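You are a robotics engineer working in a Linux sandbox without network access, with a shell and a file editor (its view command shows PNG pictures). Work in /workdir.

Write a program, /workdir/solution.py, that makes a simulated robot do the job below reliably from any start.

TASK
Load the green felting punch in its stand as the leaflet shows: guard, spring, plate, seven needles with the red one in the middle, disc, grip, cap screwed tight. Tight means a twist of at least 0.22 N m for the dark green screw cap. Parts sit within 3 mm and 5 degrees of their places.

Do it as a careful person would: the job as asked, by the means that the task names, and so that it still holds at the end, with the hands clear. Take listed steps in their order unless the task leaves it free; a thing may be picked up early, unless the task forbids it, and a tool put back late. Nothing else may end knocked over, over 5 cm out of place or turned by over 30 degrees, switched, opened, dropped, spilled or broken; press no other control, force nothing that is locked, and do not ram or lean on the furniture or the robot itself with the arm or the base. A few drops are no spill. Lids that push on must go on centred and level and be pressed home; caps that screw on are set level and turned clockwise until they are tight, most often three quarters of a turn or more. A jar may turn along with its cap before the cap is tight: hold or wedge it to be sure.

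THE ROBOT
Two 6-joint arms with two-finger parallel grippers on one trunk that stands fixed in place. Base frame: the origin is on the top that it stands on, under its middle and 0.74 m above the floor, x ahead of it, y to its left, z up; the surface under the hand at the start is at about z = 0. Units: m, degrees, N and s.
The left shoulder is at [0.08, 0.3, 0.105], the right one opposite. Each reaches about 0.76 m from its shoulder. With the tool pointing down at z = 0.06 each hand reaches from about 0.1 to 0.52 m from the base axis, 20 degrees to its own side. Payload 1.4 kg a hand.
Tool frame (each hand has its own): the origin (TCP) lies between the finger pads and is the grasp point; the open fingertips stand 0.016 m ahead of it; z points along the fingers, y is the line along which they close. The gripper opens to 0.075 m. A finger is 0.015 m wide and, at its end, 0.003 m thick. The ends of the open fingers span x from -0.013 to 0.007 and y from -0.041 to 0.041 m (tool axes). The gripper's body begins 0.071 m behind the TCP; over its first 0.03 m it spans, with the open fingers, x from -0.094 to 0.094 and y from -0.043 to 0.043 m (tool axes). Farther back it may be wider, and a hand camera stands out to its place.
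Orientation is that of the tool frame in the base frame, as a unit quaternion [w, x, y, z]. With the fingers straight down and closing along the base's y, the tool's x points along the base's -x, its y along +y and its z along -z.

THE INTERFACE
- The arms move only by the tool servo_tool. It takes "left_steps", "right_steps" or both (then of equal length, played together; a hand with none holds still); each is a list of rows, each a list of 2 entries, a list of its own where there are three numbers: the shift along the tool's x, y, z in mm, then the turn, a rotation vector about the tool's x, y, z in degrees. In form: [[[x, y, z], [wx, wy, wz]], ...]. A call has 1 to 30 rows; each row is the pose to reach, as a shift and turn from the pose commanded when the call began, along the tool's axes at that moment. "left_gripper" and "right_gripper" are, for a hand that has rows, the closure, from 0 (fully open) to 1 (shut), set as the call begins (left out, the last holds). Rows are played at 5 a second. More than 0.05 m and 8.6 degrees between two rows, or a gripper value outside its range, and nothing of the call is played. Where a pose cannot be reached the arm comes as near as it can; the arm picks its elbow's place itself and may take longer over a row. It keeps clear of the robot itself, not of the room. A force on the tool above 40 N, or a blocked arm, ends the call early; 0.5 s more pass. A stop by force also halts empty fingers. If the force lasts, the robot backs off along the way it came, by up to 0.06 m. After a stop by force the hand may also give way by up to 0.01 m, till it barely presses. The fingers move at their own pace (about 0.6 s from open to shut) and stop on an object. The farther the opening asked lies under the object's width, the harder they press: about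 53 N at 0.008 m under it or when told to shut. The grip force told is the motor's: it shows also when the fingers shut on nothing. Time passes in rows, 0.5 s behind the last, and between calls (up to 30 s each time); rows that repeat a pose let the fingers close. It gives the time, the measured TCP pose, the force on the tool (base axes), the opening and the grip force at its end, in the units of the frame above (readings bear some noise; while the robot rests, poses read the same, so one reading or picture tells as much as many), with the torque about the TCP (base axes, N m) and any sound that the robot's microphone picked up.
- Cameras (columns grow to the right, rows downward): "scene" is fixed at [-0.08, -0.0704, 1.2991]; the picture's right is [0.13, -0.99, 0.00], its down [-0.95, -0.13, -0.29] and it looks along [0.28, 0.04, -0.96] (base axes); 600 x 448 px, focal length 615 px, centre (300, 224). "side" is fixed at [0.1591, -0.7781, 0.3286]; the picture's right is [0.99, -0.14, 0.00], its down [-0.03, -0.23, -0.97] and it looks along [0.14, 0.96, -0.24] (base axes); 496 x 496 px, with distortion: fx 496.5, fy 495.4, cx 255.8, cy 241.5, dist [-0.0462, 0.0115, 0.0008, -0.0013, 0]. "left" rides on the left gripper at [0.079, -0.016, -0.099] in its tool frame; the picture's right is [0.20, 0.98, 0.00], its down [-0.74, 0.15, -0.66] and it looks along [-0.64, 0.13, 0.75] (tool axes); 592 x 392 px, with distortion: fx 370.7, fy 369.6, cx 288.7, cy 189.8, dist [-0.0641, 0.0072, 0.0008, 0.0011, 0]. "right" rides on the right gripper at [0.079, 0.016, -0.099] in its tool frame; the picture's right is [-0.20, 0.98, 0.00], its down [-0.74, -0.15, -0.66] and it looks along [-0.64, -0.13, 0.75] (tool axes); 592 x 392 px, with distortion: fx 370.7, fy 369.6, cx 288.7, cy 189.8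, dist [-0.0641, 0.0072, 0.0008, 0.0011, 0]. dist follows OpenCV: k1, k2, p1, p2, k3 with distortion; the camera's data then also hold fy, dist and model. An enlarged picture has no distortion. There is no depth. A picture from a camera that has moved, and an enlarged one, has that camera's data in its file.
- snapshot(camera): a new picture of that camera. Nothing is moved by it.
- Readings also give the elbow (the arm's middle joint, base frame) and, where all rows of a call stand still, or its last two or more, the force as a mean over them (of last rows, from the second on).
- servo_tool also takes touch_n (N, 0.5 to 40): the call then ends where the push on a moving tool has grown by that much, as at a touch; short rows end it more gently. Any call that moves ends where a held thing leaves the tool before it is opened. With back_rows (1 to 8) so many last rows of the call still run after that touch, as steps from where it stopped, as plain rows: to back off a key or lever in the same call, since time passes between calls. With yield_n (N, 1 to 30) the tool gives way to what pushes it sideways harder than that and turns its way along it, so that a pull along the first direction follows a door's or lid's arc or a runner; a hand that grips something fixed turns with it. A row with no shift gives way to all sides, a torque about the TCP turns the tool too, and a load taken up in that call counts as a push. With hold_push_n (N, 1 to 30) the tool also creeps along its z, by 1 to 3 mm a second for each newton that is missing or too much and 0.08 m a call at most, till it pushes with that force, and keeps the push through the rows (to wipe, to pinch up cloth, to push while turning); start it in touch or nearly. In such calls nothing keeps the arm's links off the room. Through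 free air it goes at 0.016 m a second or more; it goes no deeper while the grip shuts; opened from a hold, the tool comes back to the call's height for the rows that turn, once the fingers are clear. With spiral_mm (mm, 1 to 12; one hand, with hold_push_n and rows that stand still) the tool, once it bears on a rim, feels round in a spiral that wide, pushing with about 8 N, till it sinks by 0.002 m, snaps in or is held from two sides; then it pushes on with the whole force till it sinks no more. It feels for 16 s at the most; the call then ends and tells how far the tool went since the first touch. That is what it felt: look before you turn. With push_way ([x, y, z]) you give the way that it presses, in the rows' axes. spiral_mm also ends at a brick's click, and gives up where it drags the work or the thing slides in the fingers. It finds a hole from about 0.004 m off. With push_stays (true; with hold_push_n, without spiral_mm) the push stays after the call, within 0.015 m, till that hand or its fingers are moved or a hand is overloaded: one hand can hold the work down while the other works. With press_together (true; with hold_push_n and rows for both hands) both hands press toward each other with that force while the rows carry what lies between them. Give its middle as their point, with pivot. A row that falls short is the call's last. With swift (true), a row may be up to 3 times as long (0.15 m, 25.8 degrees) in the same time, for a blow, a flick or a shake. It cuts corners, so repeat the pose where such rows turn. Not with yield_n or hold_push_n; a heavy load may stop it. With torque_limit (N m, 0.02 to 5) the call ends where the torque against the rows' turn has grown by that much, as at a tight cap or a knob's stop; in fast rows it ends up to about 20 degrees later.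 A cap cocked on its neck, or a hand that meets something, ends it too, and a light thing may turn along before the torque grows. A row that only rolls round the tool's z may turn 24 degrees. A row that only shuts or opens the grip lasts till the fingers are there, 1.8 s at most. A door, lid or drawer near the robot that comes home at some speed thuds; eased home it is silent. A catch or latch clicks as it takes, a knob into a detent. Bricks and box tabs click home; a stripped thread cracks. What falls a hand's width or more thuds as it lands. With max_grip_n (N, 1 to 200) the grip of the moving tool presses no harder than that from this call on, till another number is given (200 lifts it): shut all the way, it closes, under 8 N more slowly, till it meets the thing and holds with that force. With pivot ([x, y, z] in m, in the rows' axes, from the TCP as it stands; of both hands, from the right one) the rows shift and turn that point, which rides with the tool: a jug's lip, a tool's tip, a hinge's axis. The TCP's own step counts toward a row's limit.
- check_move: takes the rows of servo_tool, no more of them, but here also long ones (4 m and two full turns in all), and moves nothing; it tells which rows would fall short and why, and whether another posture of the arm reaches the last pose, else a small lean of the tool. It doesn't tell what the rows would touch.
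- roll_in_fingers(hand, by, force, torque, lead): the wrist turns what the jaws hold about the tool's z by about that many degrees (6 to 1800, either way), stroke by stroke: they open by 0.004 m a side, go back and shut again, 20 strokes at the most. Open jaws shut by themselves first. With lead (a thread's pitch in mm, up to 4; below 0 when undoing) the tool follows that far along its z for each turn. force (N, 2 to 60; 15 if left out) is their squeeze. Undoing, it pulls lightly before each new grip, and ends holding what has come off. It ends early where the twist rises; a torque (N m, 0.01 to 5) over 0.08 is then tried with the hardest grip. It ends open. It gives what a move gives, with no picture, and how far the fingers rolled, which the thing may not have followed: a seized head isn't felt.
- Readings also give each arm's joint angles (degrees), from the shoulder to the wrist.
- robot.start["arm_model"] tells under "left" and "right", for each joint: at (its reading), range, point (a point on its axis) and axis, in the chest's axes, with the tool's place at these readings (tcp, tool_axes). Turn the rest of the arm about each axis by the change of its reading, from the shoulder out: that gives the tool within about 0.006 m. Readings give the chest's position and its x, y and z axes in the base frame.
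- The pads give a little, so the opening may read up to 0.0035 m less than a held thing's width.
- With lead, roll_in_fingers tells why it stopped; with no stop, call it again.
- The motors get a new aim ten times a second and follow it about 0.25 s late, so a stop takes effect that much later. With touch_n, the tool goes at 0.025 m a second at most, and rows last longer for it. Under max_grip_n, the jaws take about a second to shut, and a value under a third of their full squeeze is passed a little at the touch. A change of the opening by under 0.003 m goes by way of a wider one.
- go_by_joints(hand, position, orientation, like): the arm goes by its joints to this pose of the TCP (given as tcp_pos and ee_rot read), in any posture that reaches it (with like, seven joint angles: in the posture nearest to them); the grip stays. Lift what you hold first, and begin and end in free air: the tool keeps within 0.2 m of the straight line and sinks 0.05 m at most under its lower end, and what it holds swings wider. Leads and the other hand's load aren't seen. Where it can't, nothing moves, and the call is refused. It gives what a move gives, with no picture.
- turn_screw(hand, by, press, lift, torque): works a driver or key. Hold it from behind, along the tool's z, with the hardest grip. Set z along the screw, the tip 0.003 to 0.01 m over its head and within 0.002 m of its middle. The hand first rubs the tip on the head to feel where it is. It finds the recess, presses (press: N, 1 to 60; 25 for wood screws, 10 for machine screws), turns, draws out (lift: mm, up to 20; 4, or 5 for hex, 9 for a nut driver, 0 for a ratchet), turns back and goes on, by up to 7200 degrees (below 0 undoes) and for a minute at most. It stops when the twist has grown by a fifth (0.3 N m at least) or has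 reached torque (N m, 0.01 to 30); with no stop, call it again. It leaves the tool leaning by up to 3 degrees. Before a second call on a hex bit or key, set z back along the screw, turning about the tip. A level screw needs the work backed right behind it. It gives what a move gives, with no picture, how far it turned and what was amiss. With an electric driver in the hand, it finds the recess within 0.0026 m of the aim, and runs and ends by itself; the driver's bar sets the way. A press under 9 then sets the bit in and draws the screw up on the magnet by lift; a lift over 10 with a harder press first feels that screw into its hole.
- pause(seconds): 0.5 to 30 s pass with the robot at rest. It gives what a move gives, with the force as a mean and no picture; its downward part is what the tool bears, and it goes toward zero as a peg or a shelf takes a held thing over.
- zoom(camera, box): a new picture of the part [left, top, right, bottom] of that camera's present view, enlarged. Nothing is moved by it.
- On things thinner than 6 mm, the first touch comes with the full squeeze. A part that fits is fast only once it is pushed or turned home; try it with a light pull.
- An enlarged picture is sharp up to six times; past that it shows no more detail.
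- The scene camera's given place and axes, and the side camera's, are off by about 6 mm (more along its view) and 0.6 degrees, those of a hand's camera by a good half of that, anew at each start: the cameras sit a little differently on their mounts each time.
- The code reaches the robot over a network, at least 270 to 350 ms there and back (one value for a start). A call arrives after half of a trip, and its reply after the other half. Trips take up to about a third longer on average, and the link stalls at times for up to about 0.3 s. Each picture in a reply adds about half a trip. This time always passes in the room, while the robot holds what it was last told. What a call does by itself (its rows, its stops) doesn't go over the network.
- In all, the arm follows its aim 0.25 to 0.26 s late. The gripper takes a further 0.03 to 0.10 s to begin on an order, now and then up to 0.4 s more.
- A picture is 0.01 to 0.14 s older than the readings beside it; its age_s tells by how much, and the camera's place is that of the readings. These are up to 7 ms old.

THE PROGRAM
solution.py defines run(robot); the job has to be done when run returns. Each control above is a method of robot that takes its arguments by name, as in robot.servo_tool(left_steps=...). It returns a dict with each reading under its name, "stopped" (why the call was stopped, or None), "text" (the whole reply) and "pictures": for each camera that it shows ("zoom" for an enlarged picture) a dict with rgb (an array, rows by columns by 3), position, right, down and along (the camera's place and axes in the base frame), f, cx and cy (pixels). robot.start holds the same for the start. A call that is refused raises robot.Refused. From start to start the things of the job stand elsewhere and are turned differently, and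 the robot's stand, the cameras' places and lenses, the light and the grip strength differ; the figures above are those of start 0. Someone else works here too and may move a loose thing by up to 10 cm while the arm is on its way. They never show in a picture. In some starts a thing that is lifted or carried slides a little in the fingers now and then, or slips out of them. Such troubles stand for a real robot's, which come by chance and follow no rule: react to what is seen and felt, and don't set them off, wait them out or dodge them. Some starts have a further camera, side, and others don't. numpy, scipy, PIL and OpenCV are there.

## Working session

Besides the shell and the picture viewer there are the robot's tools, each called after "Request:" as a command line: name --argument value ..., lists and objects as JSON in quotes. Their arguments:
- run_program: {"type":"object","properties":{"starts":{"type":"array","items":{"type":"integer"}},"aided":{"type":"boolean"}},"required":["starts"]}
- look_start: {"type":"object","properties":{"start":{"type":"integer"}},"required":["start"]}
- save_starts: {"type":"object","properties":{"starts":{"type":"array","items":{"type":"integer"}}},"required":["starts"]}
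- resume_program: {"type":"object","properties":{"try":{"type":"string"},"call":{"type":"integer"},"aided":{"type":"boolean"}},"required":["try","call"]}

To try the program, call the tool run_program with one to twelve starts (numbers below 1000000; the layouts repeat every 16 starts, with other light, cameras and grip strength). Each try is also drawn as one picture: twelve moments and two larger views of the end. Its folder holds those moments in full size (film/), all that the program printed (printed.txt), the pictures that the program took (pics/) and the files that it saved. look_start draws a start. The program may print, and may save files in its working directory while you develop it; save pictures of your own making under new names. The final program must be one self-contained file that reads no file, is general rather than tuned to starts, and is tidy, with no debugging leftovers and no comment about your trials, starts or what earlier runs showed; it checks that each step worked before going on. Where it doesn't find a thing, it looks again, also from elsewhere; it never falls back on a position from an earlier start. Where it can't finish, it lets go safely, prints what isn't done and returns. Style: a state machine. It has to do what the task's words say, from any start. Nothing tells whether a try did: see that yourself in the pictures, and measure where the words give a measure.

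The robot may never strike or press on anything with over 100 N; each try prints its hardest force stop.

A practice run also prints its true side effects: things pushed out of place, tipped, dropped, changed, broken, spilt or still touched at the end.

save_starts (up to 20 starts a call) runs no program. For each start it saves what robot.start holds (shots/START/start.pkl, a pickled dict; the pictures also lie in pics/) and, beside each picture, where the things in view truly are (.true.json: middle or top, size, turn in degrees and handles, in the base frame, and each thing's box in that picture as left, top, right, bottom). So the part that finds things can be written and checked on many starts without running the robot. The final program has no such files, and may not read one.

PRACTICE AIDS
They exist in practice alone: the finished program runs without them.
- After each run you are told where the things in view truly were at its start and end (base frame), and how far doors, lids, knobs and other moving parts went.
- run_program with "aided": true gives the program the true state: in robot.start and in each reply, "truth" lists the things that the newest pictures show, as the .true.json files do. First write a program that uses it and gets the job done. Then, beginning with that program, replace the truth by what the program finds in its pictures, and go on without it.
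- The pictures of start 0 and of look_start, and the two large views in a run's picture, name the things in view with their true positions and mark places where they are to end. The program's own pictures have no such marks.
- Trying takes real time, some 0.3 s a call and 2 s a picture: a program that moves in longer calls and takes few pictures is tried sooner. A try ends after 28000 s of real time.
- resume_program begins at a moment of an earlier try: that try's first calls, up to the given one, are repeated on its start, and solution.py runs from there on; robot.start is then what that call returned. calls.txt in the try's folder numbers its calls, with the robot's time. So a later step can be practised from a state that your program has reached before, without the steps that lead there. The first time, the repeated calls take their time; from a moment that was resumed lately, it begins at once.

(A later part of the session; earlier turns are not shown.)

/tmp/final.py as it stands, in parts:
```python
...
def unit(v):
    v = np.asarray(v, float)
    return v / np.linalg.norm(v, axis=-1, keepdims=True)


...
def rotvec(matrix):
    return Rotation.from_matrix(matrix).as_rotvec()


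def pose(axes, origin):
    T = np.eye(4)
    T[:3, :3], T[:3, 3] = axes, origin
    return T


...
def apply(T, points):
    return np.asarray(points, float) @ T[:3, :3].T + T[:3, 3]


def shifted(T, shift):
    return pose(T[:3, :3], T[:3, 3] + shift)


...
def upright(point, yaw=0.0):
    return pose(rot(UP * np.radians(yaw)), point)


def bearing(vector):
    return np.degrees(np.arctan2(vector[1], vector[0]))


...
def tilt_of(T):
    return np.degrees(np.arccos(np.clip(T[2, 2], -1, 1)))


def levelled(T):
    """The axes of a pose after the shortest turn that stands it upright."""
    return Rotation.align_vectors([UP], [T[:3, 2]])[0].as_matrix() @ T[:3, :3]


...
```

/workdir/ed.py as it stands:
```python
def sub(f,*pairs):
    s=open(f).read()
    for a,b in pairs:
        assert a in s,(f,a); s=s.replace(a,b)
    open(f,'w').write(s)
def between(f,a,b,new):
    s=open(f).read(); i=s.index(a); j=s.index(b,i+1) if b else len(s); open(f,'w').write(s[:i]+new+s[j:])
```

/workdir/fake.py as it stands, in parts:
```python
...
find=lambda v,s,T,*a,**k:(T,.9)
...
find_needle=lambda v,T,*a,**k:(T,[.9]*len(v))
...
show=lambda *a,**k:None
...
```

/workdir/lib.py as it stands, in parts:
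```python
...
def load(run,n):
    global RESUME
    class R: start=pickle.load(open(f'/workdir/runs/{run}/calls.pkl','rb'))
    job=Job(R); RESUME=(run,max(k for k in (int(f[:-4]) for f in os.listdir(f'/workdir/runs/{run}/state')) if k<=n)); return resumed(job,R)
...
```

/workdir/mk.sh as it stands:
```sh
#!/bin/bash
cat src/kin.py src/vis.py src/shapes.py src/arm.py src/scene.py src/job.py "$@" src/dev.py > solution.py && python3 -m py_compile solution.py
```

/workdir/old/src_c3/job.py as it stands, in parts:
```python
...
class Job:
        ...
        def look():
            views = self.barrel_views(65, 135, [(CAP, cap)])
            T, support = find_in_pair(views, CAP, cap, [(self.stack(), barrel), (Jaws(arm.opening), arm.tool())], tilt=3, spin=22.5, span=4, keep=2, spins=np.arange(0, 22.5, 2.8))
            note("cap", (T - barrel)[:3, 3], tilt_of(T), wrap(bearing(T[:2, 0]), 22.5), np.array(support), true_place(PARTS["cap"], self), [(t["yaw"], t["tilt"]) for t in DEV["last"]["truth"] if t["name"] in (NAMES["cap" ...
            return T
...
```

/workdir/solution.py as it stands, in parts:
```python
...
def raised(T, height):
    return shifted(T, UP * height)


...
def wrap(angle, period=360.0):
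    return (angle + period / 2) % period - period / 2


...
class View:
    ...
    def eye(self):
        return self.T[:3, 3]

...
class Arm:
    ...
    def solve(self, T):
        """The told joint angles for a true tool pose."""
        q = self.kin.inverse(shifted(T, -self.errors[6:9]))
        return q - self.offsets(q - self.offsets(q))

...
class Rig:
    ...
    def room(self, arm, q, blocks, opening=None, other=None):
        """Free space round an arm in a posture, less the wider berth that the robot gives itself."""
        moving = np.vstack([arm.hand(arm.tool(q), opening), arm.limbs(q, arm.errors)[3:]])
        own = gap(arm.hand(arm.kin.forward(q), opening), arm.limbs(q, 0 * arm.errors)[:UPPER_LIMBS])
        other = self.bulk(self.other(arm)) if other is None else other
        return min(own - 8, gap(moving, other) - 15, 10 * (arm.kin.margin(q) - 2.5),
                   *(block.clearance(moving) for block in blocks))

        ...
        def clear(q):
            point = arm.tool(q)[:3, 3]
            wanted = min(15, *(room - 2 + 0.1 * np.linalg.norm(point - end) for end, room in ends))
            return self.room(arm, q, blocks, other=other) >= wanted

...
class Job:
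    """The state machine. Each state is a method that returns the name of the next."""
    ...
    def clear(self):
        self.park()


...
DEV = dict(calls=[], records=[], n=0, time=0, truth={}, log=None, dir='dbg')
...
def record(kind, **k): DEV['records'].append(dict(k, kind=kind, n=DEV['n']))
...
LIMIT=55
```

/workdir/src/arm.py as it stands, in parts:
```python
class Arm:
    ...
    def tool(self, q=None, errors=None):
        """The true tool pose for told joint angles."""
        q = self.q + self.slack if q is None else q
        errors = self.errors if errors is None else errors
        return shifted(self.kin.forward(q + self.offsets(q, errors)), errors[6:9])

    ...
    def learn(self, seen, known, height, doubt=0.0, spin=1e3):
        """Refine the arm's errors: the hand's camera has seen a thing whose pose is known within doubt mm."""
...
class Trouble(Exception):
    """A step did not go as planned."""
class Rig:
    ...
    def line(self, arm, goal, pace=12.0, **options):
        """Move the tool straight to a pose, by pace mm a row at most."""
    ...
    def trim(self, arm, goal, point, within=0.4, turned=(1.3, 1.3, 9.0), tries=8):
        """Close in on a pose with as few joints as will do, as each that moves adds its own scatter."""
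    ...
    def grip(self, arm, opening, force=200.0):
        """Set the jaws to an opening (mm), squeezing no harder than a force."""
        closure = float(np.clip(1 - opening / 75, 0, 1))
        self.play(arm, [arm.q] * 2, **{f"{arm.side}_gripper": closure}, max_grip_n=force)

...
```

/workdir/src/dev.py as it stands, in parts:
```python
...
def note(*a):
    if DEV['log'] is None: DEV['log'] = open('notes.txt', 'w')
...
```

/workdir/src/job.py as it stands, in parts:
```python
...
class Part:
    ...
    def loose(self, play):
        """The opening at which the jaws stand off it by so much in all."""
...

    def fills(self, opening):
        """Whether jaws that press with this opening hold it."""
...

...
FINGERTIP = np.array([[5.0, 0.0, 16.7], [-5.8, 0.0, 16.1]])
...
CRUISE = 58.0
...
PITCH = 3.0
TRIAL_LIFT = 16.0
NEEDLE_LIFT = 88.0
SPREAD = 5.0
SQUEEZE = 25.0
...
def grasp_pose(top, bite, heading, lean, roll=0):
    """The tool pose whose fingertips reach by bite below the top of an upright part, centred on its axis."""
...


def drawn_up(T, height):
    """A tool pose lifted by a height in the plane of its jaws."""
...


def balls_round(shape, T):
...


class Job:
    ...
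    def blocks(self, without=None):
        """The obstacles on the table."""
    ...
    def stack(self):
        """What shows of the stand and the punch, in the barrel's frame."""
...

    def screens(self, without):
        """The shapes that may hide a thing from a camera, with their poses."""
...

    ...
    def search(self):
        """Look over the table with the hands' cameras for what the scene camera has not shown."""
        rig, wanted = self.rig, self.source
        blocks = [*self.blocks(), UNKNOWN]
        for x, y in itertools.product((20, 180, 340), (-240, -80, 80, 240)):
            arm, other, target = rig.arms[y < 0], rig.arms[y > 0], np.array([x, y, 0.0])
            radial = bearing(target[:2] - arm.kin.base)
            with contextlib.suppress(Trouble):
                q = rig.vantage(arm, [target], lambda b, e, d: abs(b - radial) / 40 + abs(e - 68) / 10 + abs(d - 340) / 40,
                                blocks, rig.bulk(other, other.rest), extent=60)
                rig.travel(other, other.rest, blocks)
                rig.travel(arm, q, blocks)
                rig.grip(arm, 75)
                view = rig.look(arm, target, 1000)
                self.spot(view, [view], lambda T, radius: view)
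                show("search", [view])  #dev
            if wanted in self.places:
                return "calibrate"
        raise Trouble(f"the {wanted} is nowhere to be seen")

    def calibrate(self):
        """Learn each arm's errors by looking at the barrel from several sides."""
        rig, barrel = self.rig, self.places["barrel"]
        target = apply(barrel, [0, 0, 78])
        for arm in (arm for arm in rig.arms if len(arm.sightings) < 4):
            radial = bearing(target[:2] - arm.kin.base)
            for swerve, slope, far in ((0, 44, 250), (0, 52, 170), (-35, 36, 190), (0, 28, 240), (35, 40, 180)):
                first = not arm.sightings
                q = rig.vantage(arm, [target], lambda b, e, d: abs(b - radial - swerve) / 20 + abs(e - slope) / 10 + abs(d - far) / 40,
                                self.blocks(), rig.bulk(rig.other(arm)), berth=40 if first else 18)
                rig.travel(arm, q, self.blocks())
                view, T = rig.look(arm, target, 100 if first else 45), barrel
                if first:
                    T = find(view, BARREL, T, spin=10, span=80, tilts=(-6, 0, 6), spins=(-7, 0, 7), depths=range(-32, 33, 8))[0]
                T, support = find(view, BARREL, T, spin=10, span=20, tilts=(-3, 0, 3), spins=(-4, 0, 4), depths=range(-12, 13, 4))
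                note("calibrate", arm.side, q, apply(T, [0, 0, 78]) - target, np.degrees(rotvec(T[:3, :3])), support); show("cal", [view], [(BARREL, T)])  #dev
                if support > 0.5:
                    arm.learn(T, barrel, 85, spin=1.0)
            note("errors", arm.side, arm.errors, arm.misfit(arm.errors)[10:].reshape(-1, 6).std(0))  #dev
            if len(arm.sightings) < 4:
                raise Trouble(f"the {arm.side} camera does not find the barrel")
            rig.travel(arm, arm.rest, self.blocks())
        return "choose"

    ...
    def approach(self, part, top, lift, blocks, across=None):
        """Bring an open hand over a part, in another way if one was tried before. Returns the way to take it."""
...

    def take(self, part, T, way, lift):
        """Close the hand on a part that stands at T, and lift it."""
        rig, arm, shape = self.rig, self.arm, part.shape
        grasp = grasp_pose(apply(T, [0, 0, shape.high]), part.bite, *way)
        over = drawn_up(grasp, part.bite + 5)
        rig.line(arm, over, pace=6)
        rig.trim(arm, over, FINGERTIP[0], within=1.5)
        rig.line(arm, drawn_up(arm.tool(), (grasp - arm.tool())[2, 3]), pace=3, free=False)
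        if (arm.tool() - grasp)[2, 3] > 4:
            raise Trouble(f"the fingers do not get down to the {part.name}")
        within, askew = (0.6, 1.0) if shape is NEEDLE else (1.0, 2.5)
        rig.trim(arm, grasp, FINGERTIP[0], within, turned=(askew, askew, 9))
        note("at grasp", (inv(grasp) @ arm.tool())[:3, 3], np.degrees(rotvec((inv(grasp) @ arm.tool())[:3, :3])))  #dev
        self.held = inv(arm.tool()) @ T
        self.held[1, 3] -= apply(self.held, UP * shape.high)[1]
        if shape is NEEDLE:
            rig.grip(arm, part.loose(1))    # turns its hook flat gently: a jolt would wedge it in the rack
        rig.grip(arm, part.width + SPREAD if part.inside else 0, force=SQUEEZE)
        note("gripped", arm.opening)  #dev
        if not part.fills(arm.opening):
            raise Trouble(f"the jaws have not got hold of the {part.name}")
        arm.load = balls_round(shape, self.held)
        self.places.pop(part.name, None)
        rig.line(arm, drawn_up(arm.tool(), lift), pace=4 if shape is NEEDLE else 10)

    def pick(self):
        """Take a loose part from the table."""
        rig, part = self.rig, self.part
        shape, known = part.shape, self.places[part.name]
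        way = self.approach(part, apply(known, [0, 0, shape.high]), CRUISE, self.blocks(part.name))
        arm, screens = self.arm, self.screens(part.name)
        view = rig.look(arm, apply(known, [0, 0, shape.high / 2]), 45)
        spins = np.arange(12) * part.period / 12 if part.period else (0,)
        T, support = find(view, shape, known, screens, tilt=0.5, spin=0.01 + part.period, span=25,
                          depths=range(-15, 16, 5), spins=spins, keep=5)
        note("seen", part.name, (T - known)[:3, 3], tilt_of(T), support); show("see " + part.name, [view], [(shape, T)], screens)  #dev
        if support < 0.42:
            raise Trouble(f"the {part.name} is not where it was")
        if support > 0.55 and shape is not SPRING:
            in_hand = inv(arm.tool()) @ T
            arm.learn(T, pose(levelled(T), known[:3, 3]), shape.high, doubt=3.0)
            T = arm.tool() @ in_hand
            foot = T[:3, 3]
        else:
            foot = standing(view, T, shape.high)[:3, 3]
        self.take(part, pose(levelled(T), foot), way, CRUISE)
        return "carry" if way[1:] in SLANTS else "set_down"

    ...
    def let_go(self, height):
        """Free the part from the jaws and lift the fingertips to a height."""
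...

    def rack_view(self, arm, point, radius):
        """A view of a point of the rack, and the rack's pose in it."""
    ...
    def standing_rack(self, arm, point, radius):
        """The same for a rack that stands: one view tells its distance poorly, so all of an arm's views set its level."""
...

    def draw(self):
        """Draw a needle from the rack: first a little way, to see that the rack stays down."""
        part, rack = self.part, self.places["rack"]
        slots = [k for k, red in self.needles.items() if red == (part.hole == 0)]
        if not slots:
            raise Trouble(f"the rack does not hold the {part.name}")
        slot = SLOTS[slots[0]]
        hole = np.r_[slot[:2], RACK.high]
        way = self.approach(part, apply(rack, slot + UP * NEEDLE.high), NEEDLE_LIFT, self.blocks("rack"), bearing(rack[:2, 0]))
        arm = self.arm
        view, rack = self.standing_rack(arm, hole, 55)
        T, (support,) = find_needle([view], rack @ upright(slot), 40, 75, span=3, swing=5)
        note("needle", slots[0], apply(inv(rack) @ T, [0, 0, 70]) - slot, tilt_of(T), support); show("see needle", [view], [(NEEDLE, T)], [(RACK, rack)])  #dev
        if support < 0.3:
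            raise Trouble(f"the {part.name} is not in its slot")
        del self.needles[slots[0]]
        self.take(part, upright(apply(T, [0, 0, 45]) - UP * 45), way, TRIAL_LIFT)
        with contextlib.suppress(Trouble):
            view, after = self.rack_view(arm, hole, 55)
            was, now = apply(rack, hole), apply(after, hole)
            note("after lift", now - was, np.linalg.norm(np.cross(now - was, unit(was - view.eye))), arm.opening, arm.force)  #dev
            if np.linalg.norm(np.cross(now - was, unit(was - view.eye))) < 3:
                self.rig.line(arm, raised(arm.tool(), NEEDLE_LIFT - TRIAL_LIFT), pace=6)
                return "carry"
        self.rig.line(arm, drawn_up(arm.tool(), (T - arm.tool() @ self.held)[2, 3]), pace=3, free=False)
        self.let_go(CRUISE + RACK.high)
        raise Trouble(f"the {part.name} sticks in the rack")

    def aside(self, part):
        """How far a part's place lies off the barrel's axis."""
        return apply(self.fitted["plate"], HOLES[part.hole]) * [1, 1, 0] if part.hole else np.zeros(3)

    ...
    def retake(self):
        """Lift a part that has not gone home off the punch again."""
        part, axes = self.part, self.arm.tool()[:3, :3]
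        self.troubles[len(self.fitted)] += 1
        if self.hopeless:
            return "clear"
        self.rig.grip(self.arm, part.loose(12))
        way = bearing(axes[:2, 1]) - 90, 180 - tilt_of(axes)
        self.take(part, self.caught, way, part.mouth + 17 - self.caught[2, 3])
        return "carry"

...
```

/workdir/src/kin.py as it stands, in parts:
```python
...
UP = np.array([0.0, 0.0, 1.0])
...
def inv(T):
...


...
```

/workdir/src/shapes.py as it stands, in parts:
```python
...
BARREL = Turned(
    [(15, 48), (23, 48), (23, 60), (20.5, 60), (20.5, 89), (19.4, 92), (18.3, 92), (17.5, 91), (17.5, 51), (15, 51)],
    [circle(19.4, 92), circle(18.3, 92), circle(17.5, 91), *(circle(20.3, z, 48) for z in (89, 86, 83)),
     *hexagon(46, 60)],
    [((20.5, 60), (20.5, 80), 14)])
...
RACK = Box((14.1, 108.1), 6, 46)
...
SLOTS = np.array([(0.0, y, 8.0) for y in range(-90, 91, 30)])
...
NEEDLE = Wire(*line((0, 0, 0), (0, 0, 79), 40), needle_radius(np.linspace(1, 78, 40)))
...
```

```bash
cd /workdir && cat ed.py && python3 - <<'E'
from ed import *
f='src/job.py'
sub(f,('''            radial = bearing(target[:2] - arm.kin.base)
            for swerve, slope, far in ((0, 44, 250), (0, 52, 170), (-35, 36, 190), (0, 28, 240), (35, 40, 180)):
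''','''            radial = bearing(target[:2] - arm.kin.base) + self.swerve
            for swerve, slope, far in ((0, 44, 250), (0, 52, 170), (-35, 36, 190), (0, 28, 240), (35, 40, 180)):
'''),
('''                view, T = rig.look(arm, target, 100 if first else 45), barrel
                if first:
                    T = find(view, BARREL, T, spin=10, span=80, tilts=(-6, 0, 6), spins=(-7, 0, 7), depths=range(-32, 33, 8))[0]
                T, support = find(view, BARREL, T, spin=10, span=20, tilts=(-3, 0, 3), spins=(-4, 0, 4), depths=range(-12, 13, 4))
''','''                T, screens = barrel, self.screens("barrel")
                if first:
                    T = find(rig.look(arm, target, 100), self.stack(), T, screens, spin=10, span=80, tilts=(-6, 0, 6),
                             spins=(-7, 0, 7), depths=range(-32, 33, 8))[0]
                view = rig.look(arm, apply(T, UP * 78), 45)
                T, support = find(view, BARREL, T, screens, spin=10, span=20, tilts=(-3, 0, 3), spins=(-4, 0, 4),
                                  depths=range(-12, 13, 4))
'''),
('''                if support > 0.5:
                    arm.learn(T, barrel''','''                if support > 0.6:
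                    arm.learn(T, barrel'''))
between(f,'    def take(self, part, T, way, lift):','    def pick(self):','''    def enclose(self, part, T, way):
        """Lower the open jaws round a part that stands at T."""
        rig, arm = self.rig, self.arm
        grasp = grasp_pose(apply(T, UP * part.shape.high), part.bite, *way)
        over = drawn_up(grasp, part.bite + 5)
        rig.line(arm, over, pace=6)
        rig.trim(arm, over, FINGERTIP[0], within=1.5)
        rig.line(arm, drawn_up(arm.tool(), (grasp - arm.tool())[2, 3]), pace=3, free=False)
        if (arm.tool() - grasp)[2, 3] > 4:
            raise Trouble(f"the fingers do not get down to the {part.name}")
        within, askew = (0.6, 1.0) if part.shape is NEEDLE else (1.0, 2.5)
        rig.trim(arm, grasp, FINGERTIP[0], within, turned=(askew, askew, 9))
        note("at grasp", (inv(grasp) @ arm.tool())[:3, 3], np.degrees(rotvec((inv(grasp) @ arm.tool())[:3, :3])))  #dev

    def take(self, part, T, lift):
        """Close the jaws on a part that stands between them at T, and lift it."""
        rig, arm, shape = self.rig, self.arm, part.shape
        self.held = inv(arm.tool()) @ T
        self.held[1, 3] -= apply(self.held, UP * shape.high)[1]
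        rig.grip(arm, part.width + SPREAD if part.inside else 0, force=SQUEEZE)
        note("gripped", arm.opening)  #dev
        if not part.fills(arm.opening):
            raise Trouble(f"the jaws have not got hold of the {part.name}")
        arm.load = balls_round(shape, self.held)
        self.places.pop(part.name, None)
        rig.line(arm, drawn_up(arm.tool(), lift), pace=4 if shape is NEEDLE else 10)

''')
sub(f,('''        self.take(part, pose(levelled(T), foot), way, CRUISE)
''','''        T = pose(levelled(T), foot)
        self.enclose(part, T, way)
        self.take(part, T, CRUISE)
'''),
('''        way = bearing(axes[:2, 1]) - 90, 180 - tilt_of(axes)
        self.take(part, self.caught, way, part.mouth + 17 - self.caught[2, 3])
''','''        self.enclose(part, self.caught, (bearing(axes[:2, 1]) - 90, 180 - tilt_of(axes)))
        self.take(part, self.caught, part.mouth + 17 - self.caught[2, 3])
'''),
('TRIAL_LIFT = 16.0\n','NIPS = (6.5, 8.5, 10.5)\nTRIAL_LIFTS = (12.0, 32.0)\n'))
between(f,'    def draw(self):','    def aside(self, part):','''    def line_up(self, T, way, bite):
        """Bring the open jaws round a needle in its slot, in line with its lower part. Returns where it stands."""
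        rig, arm, low = self.rig, self.arm, UP * 12
        for attempt in range(3):
            grasp = grasp_pose(apply(T, UP * NEEDLE.high), bite, *way)
            if abs((arm.tool() - grasp)[2, 3]) > 1.2:
                rig.line(arm, grasp, pace=4, free=False)
            rig.trim(arm, grasp, apply(inv(grasp) @ T, low), 0.4, turned=(1.0, 1.0, 9.0))
            view = rig.look(arm, apply(T, UP * 55), 26)
            seen, (support,) = find_needle([view], T, 40, 72, span=4, swing=5)
            note("  line up", bite, apply(inv(arm.tool()) @ seen, np.outer([0, 12, 38, 72], UP))[:, 1], (arm.tool() - grasp)[2, 3], (seen - T)[2, 3], support); show("line up", [view], [(NEEDLE, seen)])  #dev
            if support < 0.3:
                raise Trouble(f"the {self.part.name} is not between the jaws")
            T = shifted(T, (apply(seen, low) - apply(T, low)) * [1, 1, 0])
            if abs(apply(inv(arm.tool()) @ T, low)[1]) < 0.45 and abs((arm.tool() - grasp)[2, 3]) <= 1.2:
                break
        return T

    def nip(self, T, way):
        """Nip a needle by its very head to turn its hook flat, which under a deep grip can wedge it in its slot."""
        for bite in NIPS:
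            T = self.line_up(T, way, bite)
            self.rig.grip(self.arm, 0, force=SQUEEZE)
            nipped = self.part.fills(self.arm.opening)
            note("nipped", self.arm.opening)  #dev
            self.rig.grip(self.arm, self.part.loose(8))
            if nipped:
                return T
        raise Trouble(f"the jaws do not meet the {self.part.name}")

    def rack_stays(self, rack, hole):
        """Whether the rack still stands where it stood, as seen round one of its holes."""
        try:
            view, after = self.rack_view(self.arm, hole, 55)
        except Trouble:
            return False
        was, now = apply(rack, hole), apply(after, hole)
        note("after lift", now - was, np.linalg.norm(np.cross(now - was, unit(was - view.eye))), self.arm.opening, self.arm.force)  #dev
        return np.linalg.norm(np.cross(now - was, unit(was - view.eye))) < 3

    def draw(self):
        """Draw a needle from the rack bit by bit, seeing that the rack stays down."""
        rig, part, rack = self.rig, self.part, self.places["rack"]
        slots = [k for k, red in self.needles.items() if red == (part.hole == 0)]
        if not slots:
            raise Trouble(f"the rack does not hold the {part.name}")
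        slot = SLOTS[slots[0]]
        hole = np.r_[slot[:2], RACK.high]
        way = self.approach(part, apply(rack, slot + UP * NEEDLE.high), NEEDLE_LIFT, self.blocks("rack"), bearing(rack[:2, 0]))
        arm = self.arm
        view, rack = self.standing_rack(arm, hole, 55)
        T, (support,) = find_needle([view], rack @ upright(slot), 40, 75, span=3, swing=5)
        note("needle", slots[0], apply(inv(rack) @ T, [0, 0, 70]) - slot, tilt_of(T), support); show("see needle", [view], [(NEEDLE, T)], [(RACK, rack)])  #dev
        if support < 0.3:
            raise Trouble(f"the {part.name} is not in its slot")
        del self.needles[slots[0]]
        T = self.line_up(self.nip(upright(apply(T, UP * 12) - UP * 12), way), way, part.bite)
        grasp = arm.tool()
        self.take(part, T, TRIAL_LIFTS[0])
        for lift in (*TRIAL_LIFTS[1:], NEEDLE_LIFT):
            if not self.rack_stays(rack, hole):
                rig.line(arm, grasp, pace=3, free=False)
                self.let_go(CRUISE + RACK.high)
                raise Trouble(f"the {part.name} sticks in the rack")
            rig.line(arm, drawn_up(grasp, lift), pace=6)
        return "carry"

''')
E
./mk.sh && python3 fake.py 3 2>&1 | tail -5
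```

```text
def sub(f,*pairs):
    s=open(f).read()
    for a,b in pairs:
        assert a in s,(f,a); s=s.replace(a,b)
    open(f,'w').write(s)
def between(f,a,b,new):
    s=open(f).read(); i=s.index(a); j=s.index(b,i+1) if b else len(s); open(f,'w').write(s[:i]+new+s[j:])
Not done: tightening the cap
3 828 1178 23 guard 2.13 L(-10,20,0) spring 0.15 L(-60,20,0) plate 0.6 L(-20,20,0) red n1.38 L(-30,25,0) n1 2.34 L(-40,25,0) n2 1.77 L(-40,25,0) n3 1.06 L(-30,25,0) n4 1.1 L(-30,25,0) n5 1.11 L(-20,25,0) n6 1.3 L(-20,25,0) disc 0.3 R(30,20,0) grip 1.79 L(-80,20,0) cap 0.3 L(-60,20,0) []
```

```bash
cd /workdir && cat > exp/assay3.py <<'E'

_S=int(os.getcwd().split('start')[-1]); rng=np.random.default_rng(_S)
def _rk():
    r=[t for t in DEV['last'].get('truth') or [] if 'rack' in t['name']]
    return np.r_[np.array(r[0]['centre'])*1000,r[0]['yaw'],r[0]['tilt']] if r else np.zeros(5)
def _choose(self):
    if not self.fitted: self.fitted.update(guard=np.eye(4),spring=np.eye(4),plate=upright(UP*80))
    return "search" if 'rack' not in self.places else "draw" if self.rack_read else "read_rack"
FREE=list(rng.permutation(7)); DEV['count']=0
def _draw(self):
    part, rig = self.part, self.rig
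    while FREE and DEV['count']<LIMIT:
        K=FREE.pop(0); slot=SLOTS[K]; hole=np.r_[slot[:2],46]; rack=self.places['rack']; self.tried.clear()
        way = self.approach(part, apply(rack,slot+UP*79), NEEDLE_LIFT, self.blocks("rack"), bearing(rack[:2, 0])); arm = self.arm
        view, rack = self.standing_rack(arm, hole, 55); T,_=find_needle([view],rack@upright(slot),40,75,span=3,swing=5); show('see',[view],[(NEEDLE,T)])
        T=upright(apply(T,UP*12)-UP*12); c=T[:3,3]; x=way[0]+wrap(bearing(rack[:2,0])-way[0],180); lean=way[1]; prev=x; jam=False
        H=[h for h in x+np.arange(-35,36,5) if min(rig.room(arm,arm.solve(grasp_pose(c+UP*79,b,h,lean)),self.blocks('rack'),14) for b in (14,-20))>12] or [way[0]]
        for i in range(7):
            h=rng.choice([h for h in H if abs(h-prev)<=50] or [prev]) if i else way[0]; n0=DEV['n']
            if i: rig.line(arm,grasp_pose(apply(T,UP*79),NIPS[0],h,lean),pace=4,free=False)
            T=self.line_up(self.nip(T,(h,lean)),(h,lean),part.bite); T0=arm.tool(); r0=_rk()
            self.take(part,T,8); w=arm.opening; r=_rk(); jam=r[2]>23.5 and r[4]>0; DEV['count']+=1
            rig.line(arm,T0,pace=4,free=False); rig.grip(arm,14); arm.load=arm.load[:0]
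            if jam: show('free',[rig.look(arm,c+UP*48,20)])
            note('TRIAL',K,i,'JAM' if jam else '-',round(h-x),round(h-prev),w,r-r0,DEV['n']-n0)
            record('trial',K=K,i=i,jam=jam,h=h,off=h-x,hook=h-prev,w=w,side=arm.side,lift=r-r0,n0=n0)
            prev=h
            if jam: break
        if not jam: FREE.append(K)
        rig.line(arm,raised(arm.tool(),40))
        if jam: self.standing_rack(arm,hole,70)
def _recover(self):
    if self.troubles[len(self.fitted)]>3: return None
    if self.arm: self.arm.load=self.arm.load[:0]; self.rig.grip(self.arm,14); self.rig.line(self.arm,raised(self.arm.tool(),30))
    return 'survey'
Job.choose=_choose; Job.draw=_draw; Job.recover=_recover
E
./mk.sh && cat exp/assay3.py >> solution.py; echo "LIMIT=7" >> solution.py; python3 -m py_compile solution.py
```

```text
(no output)
```

Request:
run_program --starts '[102]' --aided true

```text
start 102: the program ran to its end; ended at 284 s after 208 calls; force stops 0; side effects: none; picture: runs/050_start102/film.png
truly, at the start (base frame, m): clear guard tube middle [0.163, 0.053, 0.018], turned -57.0 degrees; guard spring middle [0.177, 0.124, 0.012], turned -66.0 degrees; white needle plate middle [0.006, 0.161, 0.013], turned -163.0 degrees; yellow topped needle middle [0.265, 0.282, 0.047], turned -4.0 degrees; yellow topped needle middle [0.263, 0.252, 0.047], turned -4.0 degrees; black pressure disc middle [0.081, -0.066, 0.007], turned -106.0 degrees; orange grip ring middle [0.372, -0.202, 0.01], turned -127.0 degrees; dark green screw cap middle [0.283, -0.058, 0.022], turned 111.0 degrees; mended teal t-shirt middle [0.499, -0.367, 0.033], its own corners (two of the hem, then the upper outer ends) [[0.401, -0.393, 0.002], [0.492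, -0.405, 0.002], [0.572, -0.434, 0.003], [0.458, -0.298, 0.003]], the middle of its top edge [0.601, -0.333, 0.009], 22% lying open; beech needle rack middle [0.257, 0.192, 0.023], turned -94.0 degrees; folded teal t-shirt middle [0.243, -0.374, 0.03], turned -89.0 degrees; folded teal t-shirt middle [0.249, -0.369, 0.01], turned -91.0 degrees; punch leaflet middle [0.433, 0.08, 0.133], turned -90.0 degrees; green punch barrel middle [0.215, -0.03, 0.07], turned -90.0 degrees
truly, at the end (base frame, m): clear guard tube middle [0.163, 0.053, 0.018], turned -57.0 degrees; guard spring middle [0.177, 0.124, 0.012], turned -66.0 degrees; white needle plate middle [0.006, 0.161, 0.013], turned -163.0 degrees; yellow topped needle middle [0.264, 0.282, 0.048], turned -4.0 degrees; yellow topped needle middle [0.262, 0.253, 0.047], turned 26.0 degrees; yellow topped needle middle [0.261, 0.222, 0.047], turned -4.0 degrees; black pressure disc middle [0.081, -0.066, 0.007], turned -106.0 degrees; orange grip ring middle [0.372, -0.202, 0.01], turned -127.0 degrees; dark green screw cap middle [0.283, -0.058, 0.022], turned 111.0 degrees; beech needle rack middle [0.256, 0.192, 0.023], turned -94.0 degrees; folded teal t-shirt middle [0.243, -0.374, 0.03], turned -89.0 degrees; punch leaflet middle [0.433, 0.08, 0.133], turned -90.0 degrees; folded teal t-shirt middle [0.249, -0.369, 0.01], turned -91.0 degrees; green punch barrel middle [0.215, -0.03, 0.07], turned -90.0 degrees; mended teal t-shirt middle [0.499, -0.367, 0.033], its own corners (two of the hem, then the upper outer ends) [[0.401, -0.393, 0.002], [0.492, -0.405, 0.002], [0.572, -0.434, 0.003], [0.458, -0.298, 0.003]], the middle of its top edge [0.601, -0.333, 0.009], 22% lying open
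Not done: red needle, needle 1, needle 2, needle 3, needle 4, needle 5, needle 6, disc, grip, cap, tightening the cap
```

```bash
cd /workdir; grep -v trim runs/050_start102/notes.txt | cut -c1-150 | sed -n '10,100p'
```

```text
[23] found grip 0.91 362,-200; grip 0.86 361,-199; disc 0.83 75,-64; disc 0.83 75,-64; guard 0.81 156,53; guard 0.81 156,53; guard 0.80 156,53; plate 
[23] STATE calibrate guard t 15.7
[28] calibrate left [ 68.     3.28  91.24  77.83  87.67 -16.85] [13.64 -3.93  4.18] [ 0.17 -1.55 -0.56] 0.84
[32] calibrate left [ 67.46  19.46  78.32  74.11  88.93 -18.04] [-1.38 -1.08  0.5 ] [ 0.07 -0.    0.08] 0.8
[36] calibrate left [ 57.35   7.78  95.25  58.59  75.28 -40.58] [-0.29  0.02 -0.77] [-0.03  0.05  0.29] 0.81
[40] calibrate left [ 66.72  -4.78 111.49  65.25  89.13 -18.57] [-0.61 -0.33 -0.27] [-0.08  0.14 -0.36] 0.82
[44] calibrate left [69.58 13.6  86.67 64.62 98.19 23.18] [ 0.11 -0.53  0.26] [-0.24  0.16  0.01] 0.78
[44] errors left [-0.49  0.58 -0.18  0.06 -1.77  0.07 -9.13  6.27 -0.6   0.05] [0.28 0.4  0.39 0.07 0.09 0.18]
[52] calibrate right [ 65.97  -7.29 101.68  77.71  88.75  -8.94] [19.59 -2.33 -0.1 ] [-2.81 -2.51  6.7 ] 0.84
[56] calibrate right [ 62.8    9.17  92.5   72.16  90.64 -18.87] [-0.32  0.7   1.74] [-0.14  0.07  0.29] 0.84
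[60] calibrate right [ 63.28  -7.23 111.51  56.85 104.93  24.09] [ 1.03 -0.19  0.26] [-0.26 -0.37  0.08] 0.84
[64] calibrate right [ 54.33 -30.26 122.98  57.29  88.85 -11.6 ] [ 1.02  0.12 -1.29] [-0.14 -0.13 -0.33] 0.88
[68] calibrate right [ 58.52   1.74 100.72  70.52  79.21 -62.38] [-1.2   0.59 -0.24] [ 0.01  0.36 -0.1 ] 0.87
[68] errors right [ -1.21   0.16  -0.45  -1.47  -2.74   5.73 -19.22  -3.25  -1.59   0.16] [1.04 0.54 0.51 0.1  0.23 0.17]
[71] STATE choose guard t 109.4
[71] STATE read_rack red needle t 109.4
[79] rack left [ 3.28  5.07 -1.79] 0.17 0.0 0.76
[79]  slot 0 0.65 204.59 162.01 49.76 [ 0.04  0.09 70.75]
[79]  slot 1 0.64 207.13 164.81 49.72 [ 0.    0.01 70.75]
[79]  slot 2 0.59 169.25 52.65 45.17 [ 0.    0.01 71.  ]
[79]  slot 3 0.6 189.37 149.03 41.79 [ 0.02 -0.17 71.  ]
[79]  slot 4 0.58 168.37 131.0 41.66 [ 0.05 -0.16 71.25]
[79]  slot 5 0.57 159.39 122.99 39.76 [ 0.07 -0.15 71.25]
[79]  slot 6 0.64 186.93 146.64 43.43 [ 0.09 -0.13 71.24]
[79] STATE draw red needle t 118.8
[79] grasp plan red needle 0.44 left (-10, 20, 0)
[85] rack left [-0.78  0.77 -3.12] 0.13 0.0 0.78
[87]   line up 6.5 [ 0.42  0.31  0.06 -0.27] -0.68 0.0 0.76
[88] nipped 0.9
[92]   line up 14.0 [-0.48 -0.54 -0.67 -0.83] -1.13 -0.25 0.82
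[94]   line up 14.0 [ 0.71  0.53  0.14 -0.37] -1.15 -0.25 0.81
[97]   line up 14.0 [-0.09 -0.23 -0.52 -0.9 ] -0.92 0.0 0.82
[98] gripped 1.0
[101] TRIAL 5 0 - -6 -6 1.0 [0. 0. 0. 0. 0.] 16
[103]   line up 6.5 [-0.69 -0.57 -0.3   0.05] -1.13 -0.25 0.81
[106]   line up 6.5 [-0.48 -0.34 -0.04  0.35] -0.16 -0.25 0.8
[107] nipped 0.9
[118]   line up 14.0 [-0.55 -0.46 -0.28 -0.04] -1.93 0.0 0.8
[121]   line up 14.0 [0.36 0.4  0.46 0.55] -1.74 0.25 0.81
[123]   line up 14.0 [-0.14 -0.09  0.01  0.15] -0.15 -0.25 0.81
[124] gripped 0.9
[127] TRIAL 5 1 - -30 -24 0.9 [0. 0. 0. 0. 0.] 26
[130]   line up 6.5 [ 1.51  1.18  0.46 -0.49] 0.74 0.0 0.78
[133]   line up 6.5 [ 0.09 -0.22 -0.9  -1.78] -0.86 0.0 0.78
[134] nipped 0.9
[138]   line up 14.0 [-0.13  0.1   0.61  1.27] 0.98 -1.0 0.8
[139] gripped 0.9
[142] TRIAL 5 2 - 5 35 0.9 [0. 0. 0. 0. 0.] 15
[145]   line up 6.5 [-0.23  0.09  0.78  1.7 ] 0.75 -1.25 0.78
[146] nipped 0.7
[150]   line up 14.0 [-0.49 -0.42 -0.27 -0.07] 0.59 -1.25 0.78
[151] gripped 0.9
[154] TRIAL 5 3 - 10 5 0.9 [0. 0. 0. 0. 0.] 12
[158]   line up 6.5 [ 0.93  0.76  0.4  -0.08] -0.05 -1.5 0.77
[160]   line up 6.5 [-0.57 -0.64 -0.79 -1.  ] 0.46 -1.5 0.78
[162]   line up 6.5 [ 0.4   0.27 -0.01 -0.37] 0.46 -1.5 0.77
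[163] nipped 0.9
[167]   line up 14.0 [-1.26 -0.97 -0.34  0.49] -1.56 -1.25 0.81
[169]   line up 14.0 [-0.03  0.2   0.69  1.33] -0.96 -1.75 0.81
[170] gripped 0.9
[173] TRIAL 5 4 - -5 -15 0.9 [0. 0. 0. 0. 0.] 19
[176]   line up 6.5 [-0.21 -0.04  0.35  0.86] 0.59 -2.0 0.76
[177] nipped 0.7
[181]   line up 14.0 [-0.08  0.16  0.68  1.37] -0.32 -0.5 0.82
[182] gripped 0.9
[185] TRIAL 5 5 - -10 -5 0.9 [0. 0. 0. 0. 0.] 12
[189]   line up 6.5 [ 0.8   0.45 -0.29 -1.27] 1.77 -1.0 0.79
[195]   line up 6.5 [ 0.46  0.11 -0.64 -1.62] 0.59 -0.75 0.8
[196] nipped 0.9
[200]   line up 14.0 [0.66 0.69 0.77 0.86] 0.33 -0.25 0.79
[203]   line up 14.0 [0.4  0.44 0.52 0.62] 0.25 -0.25 0.8
[204] gripped 0.9
[207] TRIAL 5 6 - 30 40 0.9 [0. 0. 0. 0. 0.] 22
[208] real 324.47 cpu 30.51
```

```bash
cd /workdir && ./mk.sh && cat exp/assay3.py >> solution.py; echo "LIMIT=35" >> solution.py; python3 -m py_compile solution.py
```

```text
(no output)
```

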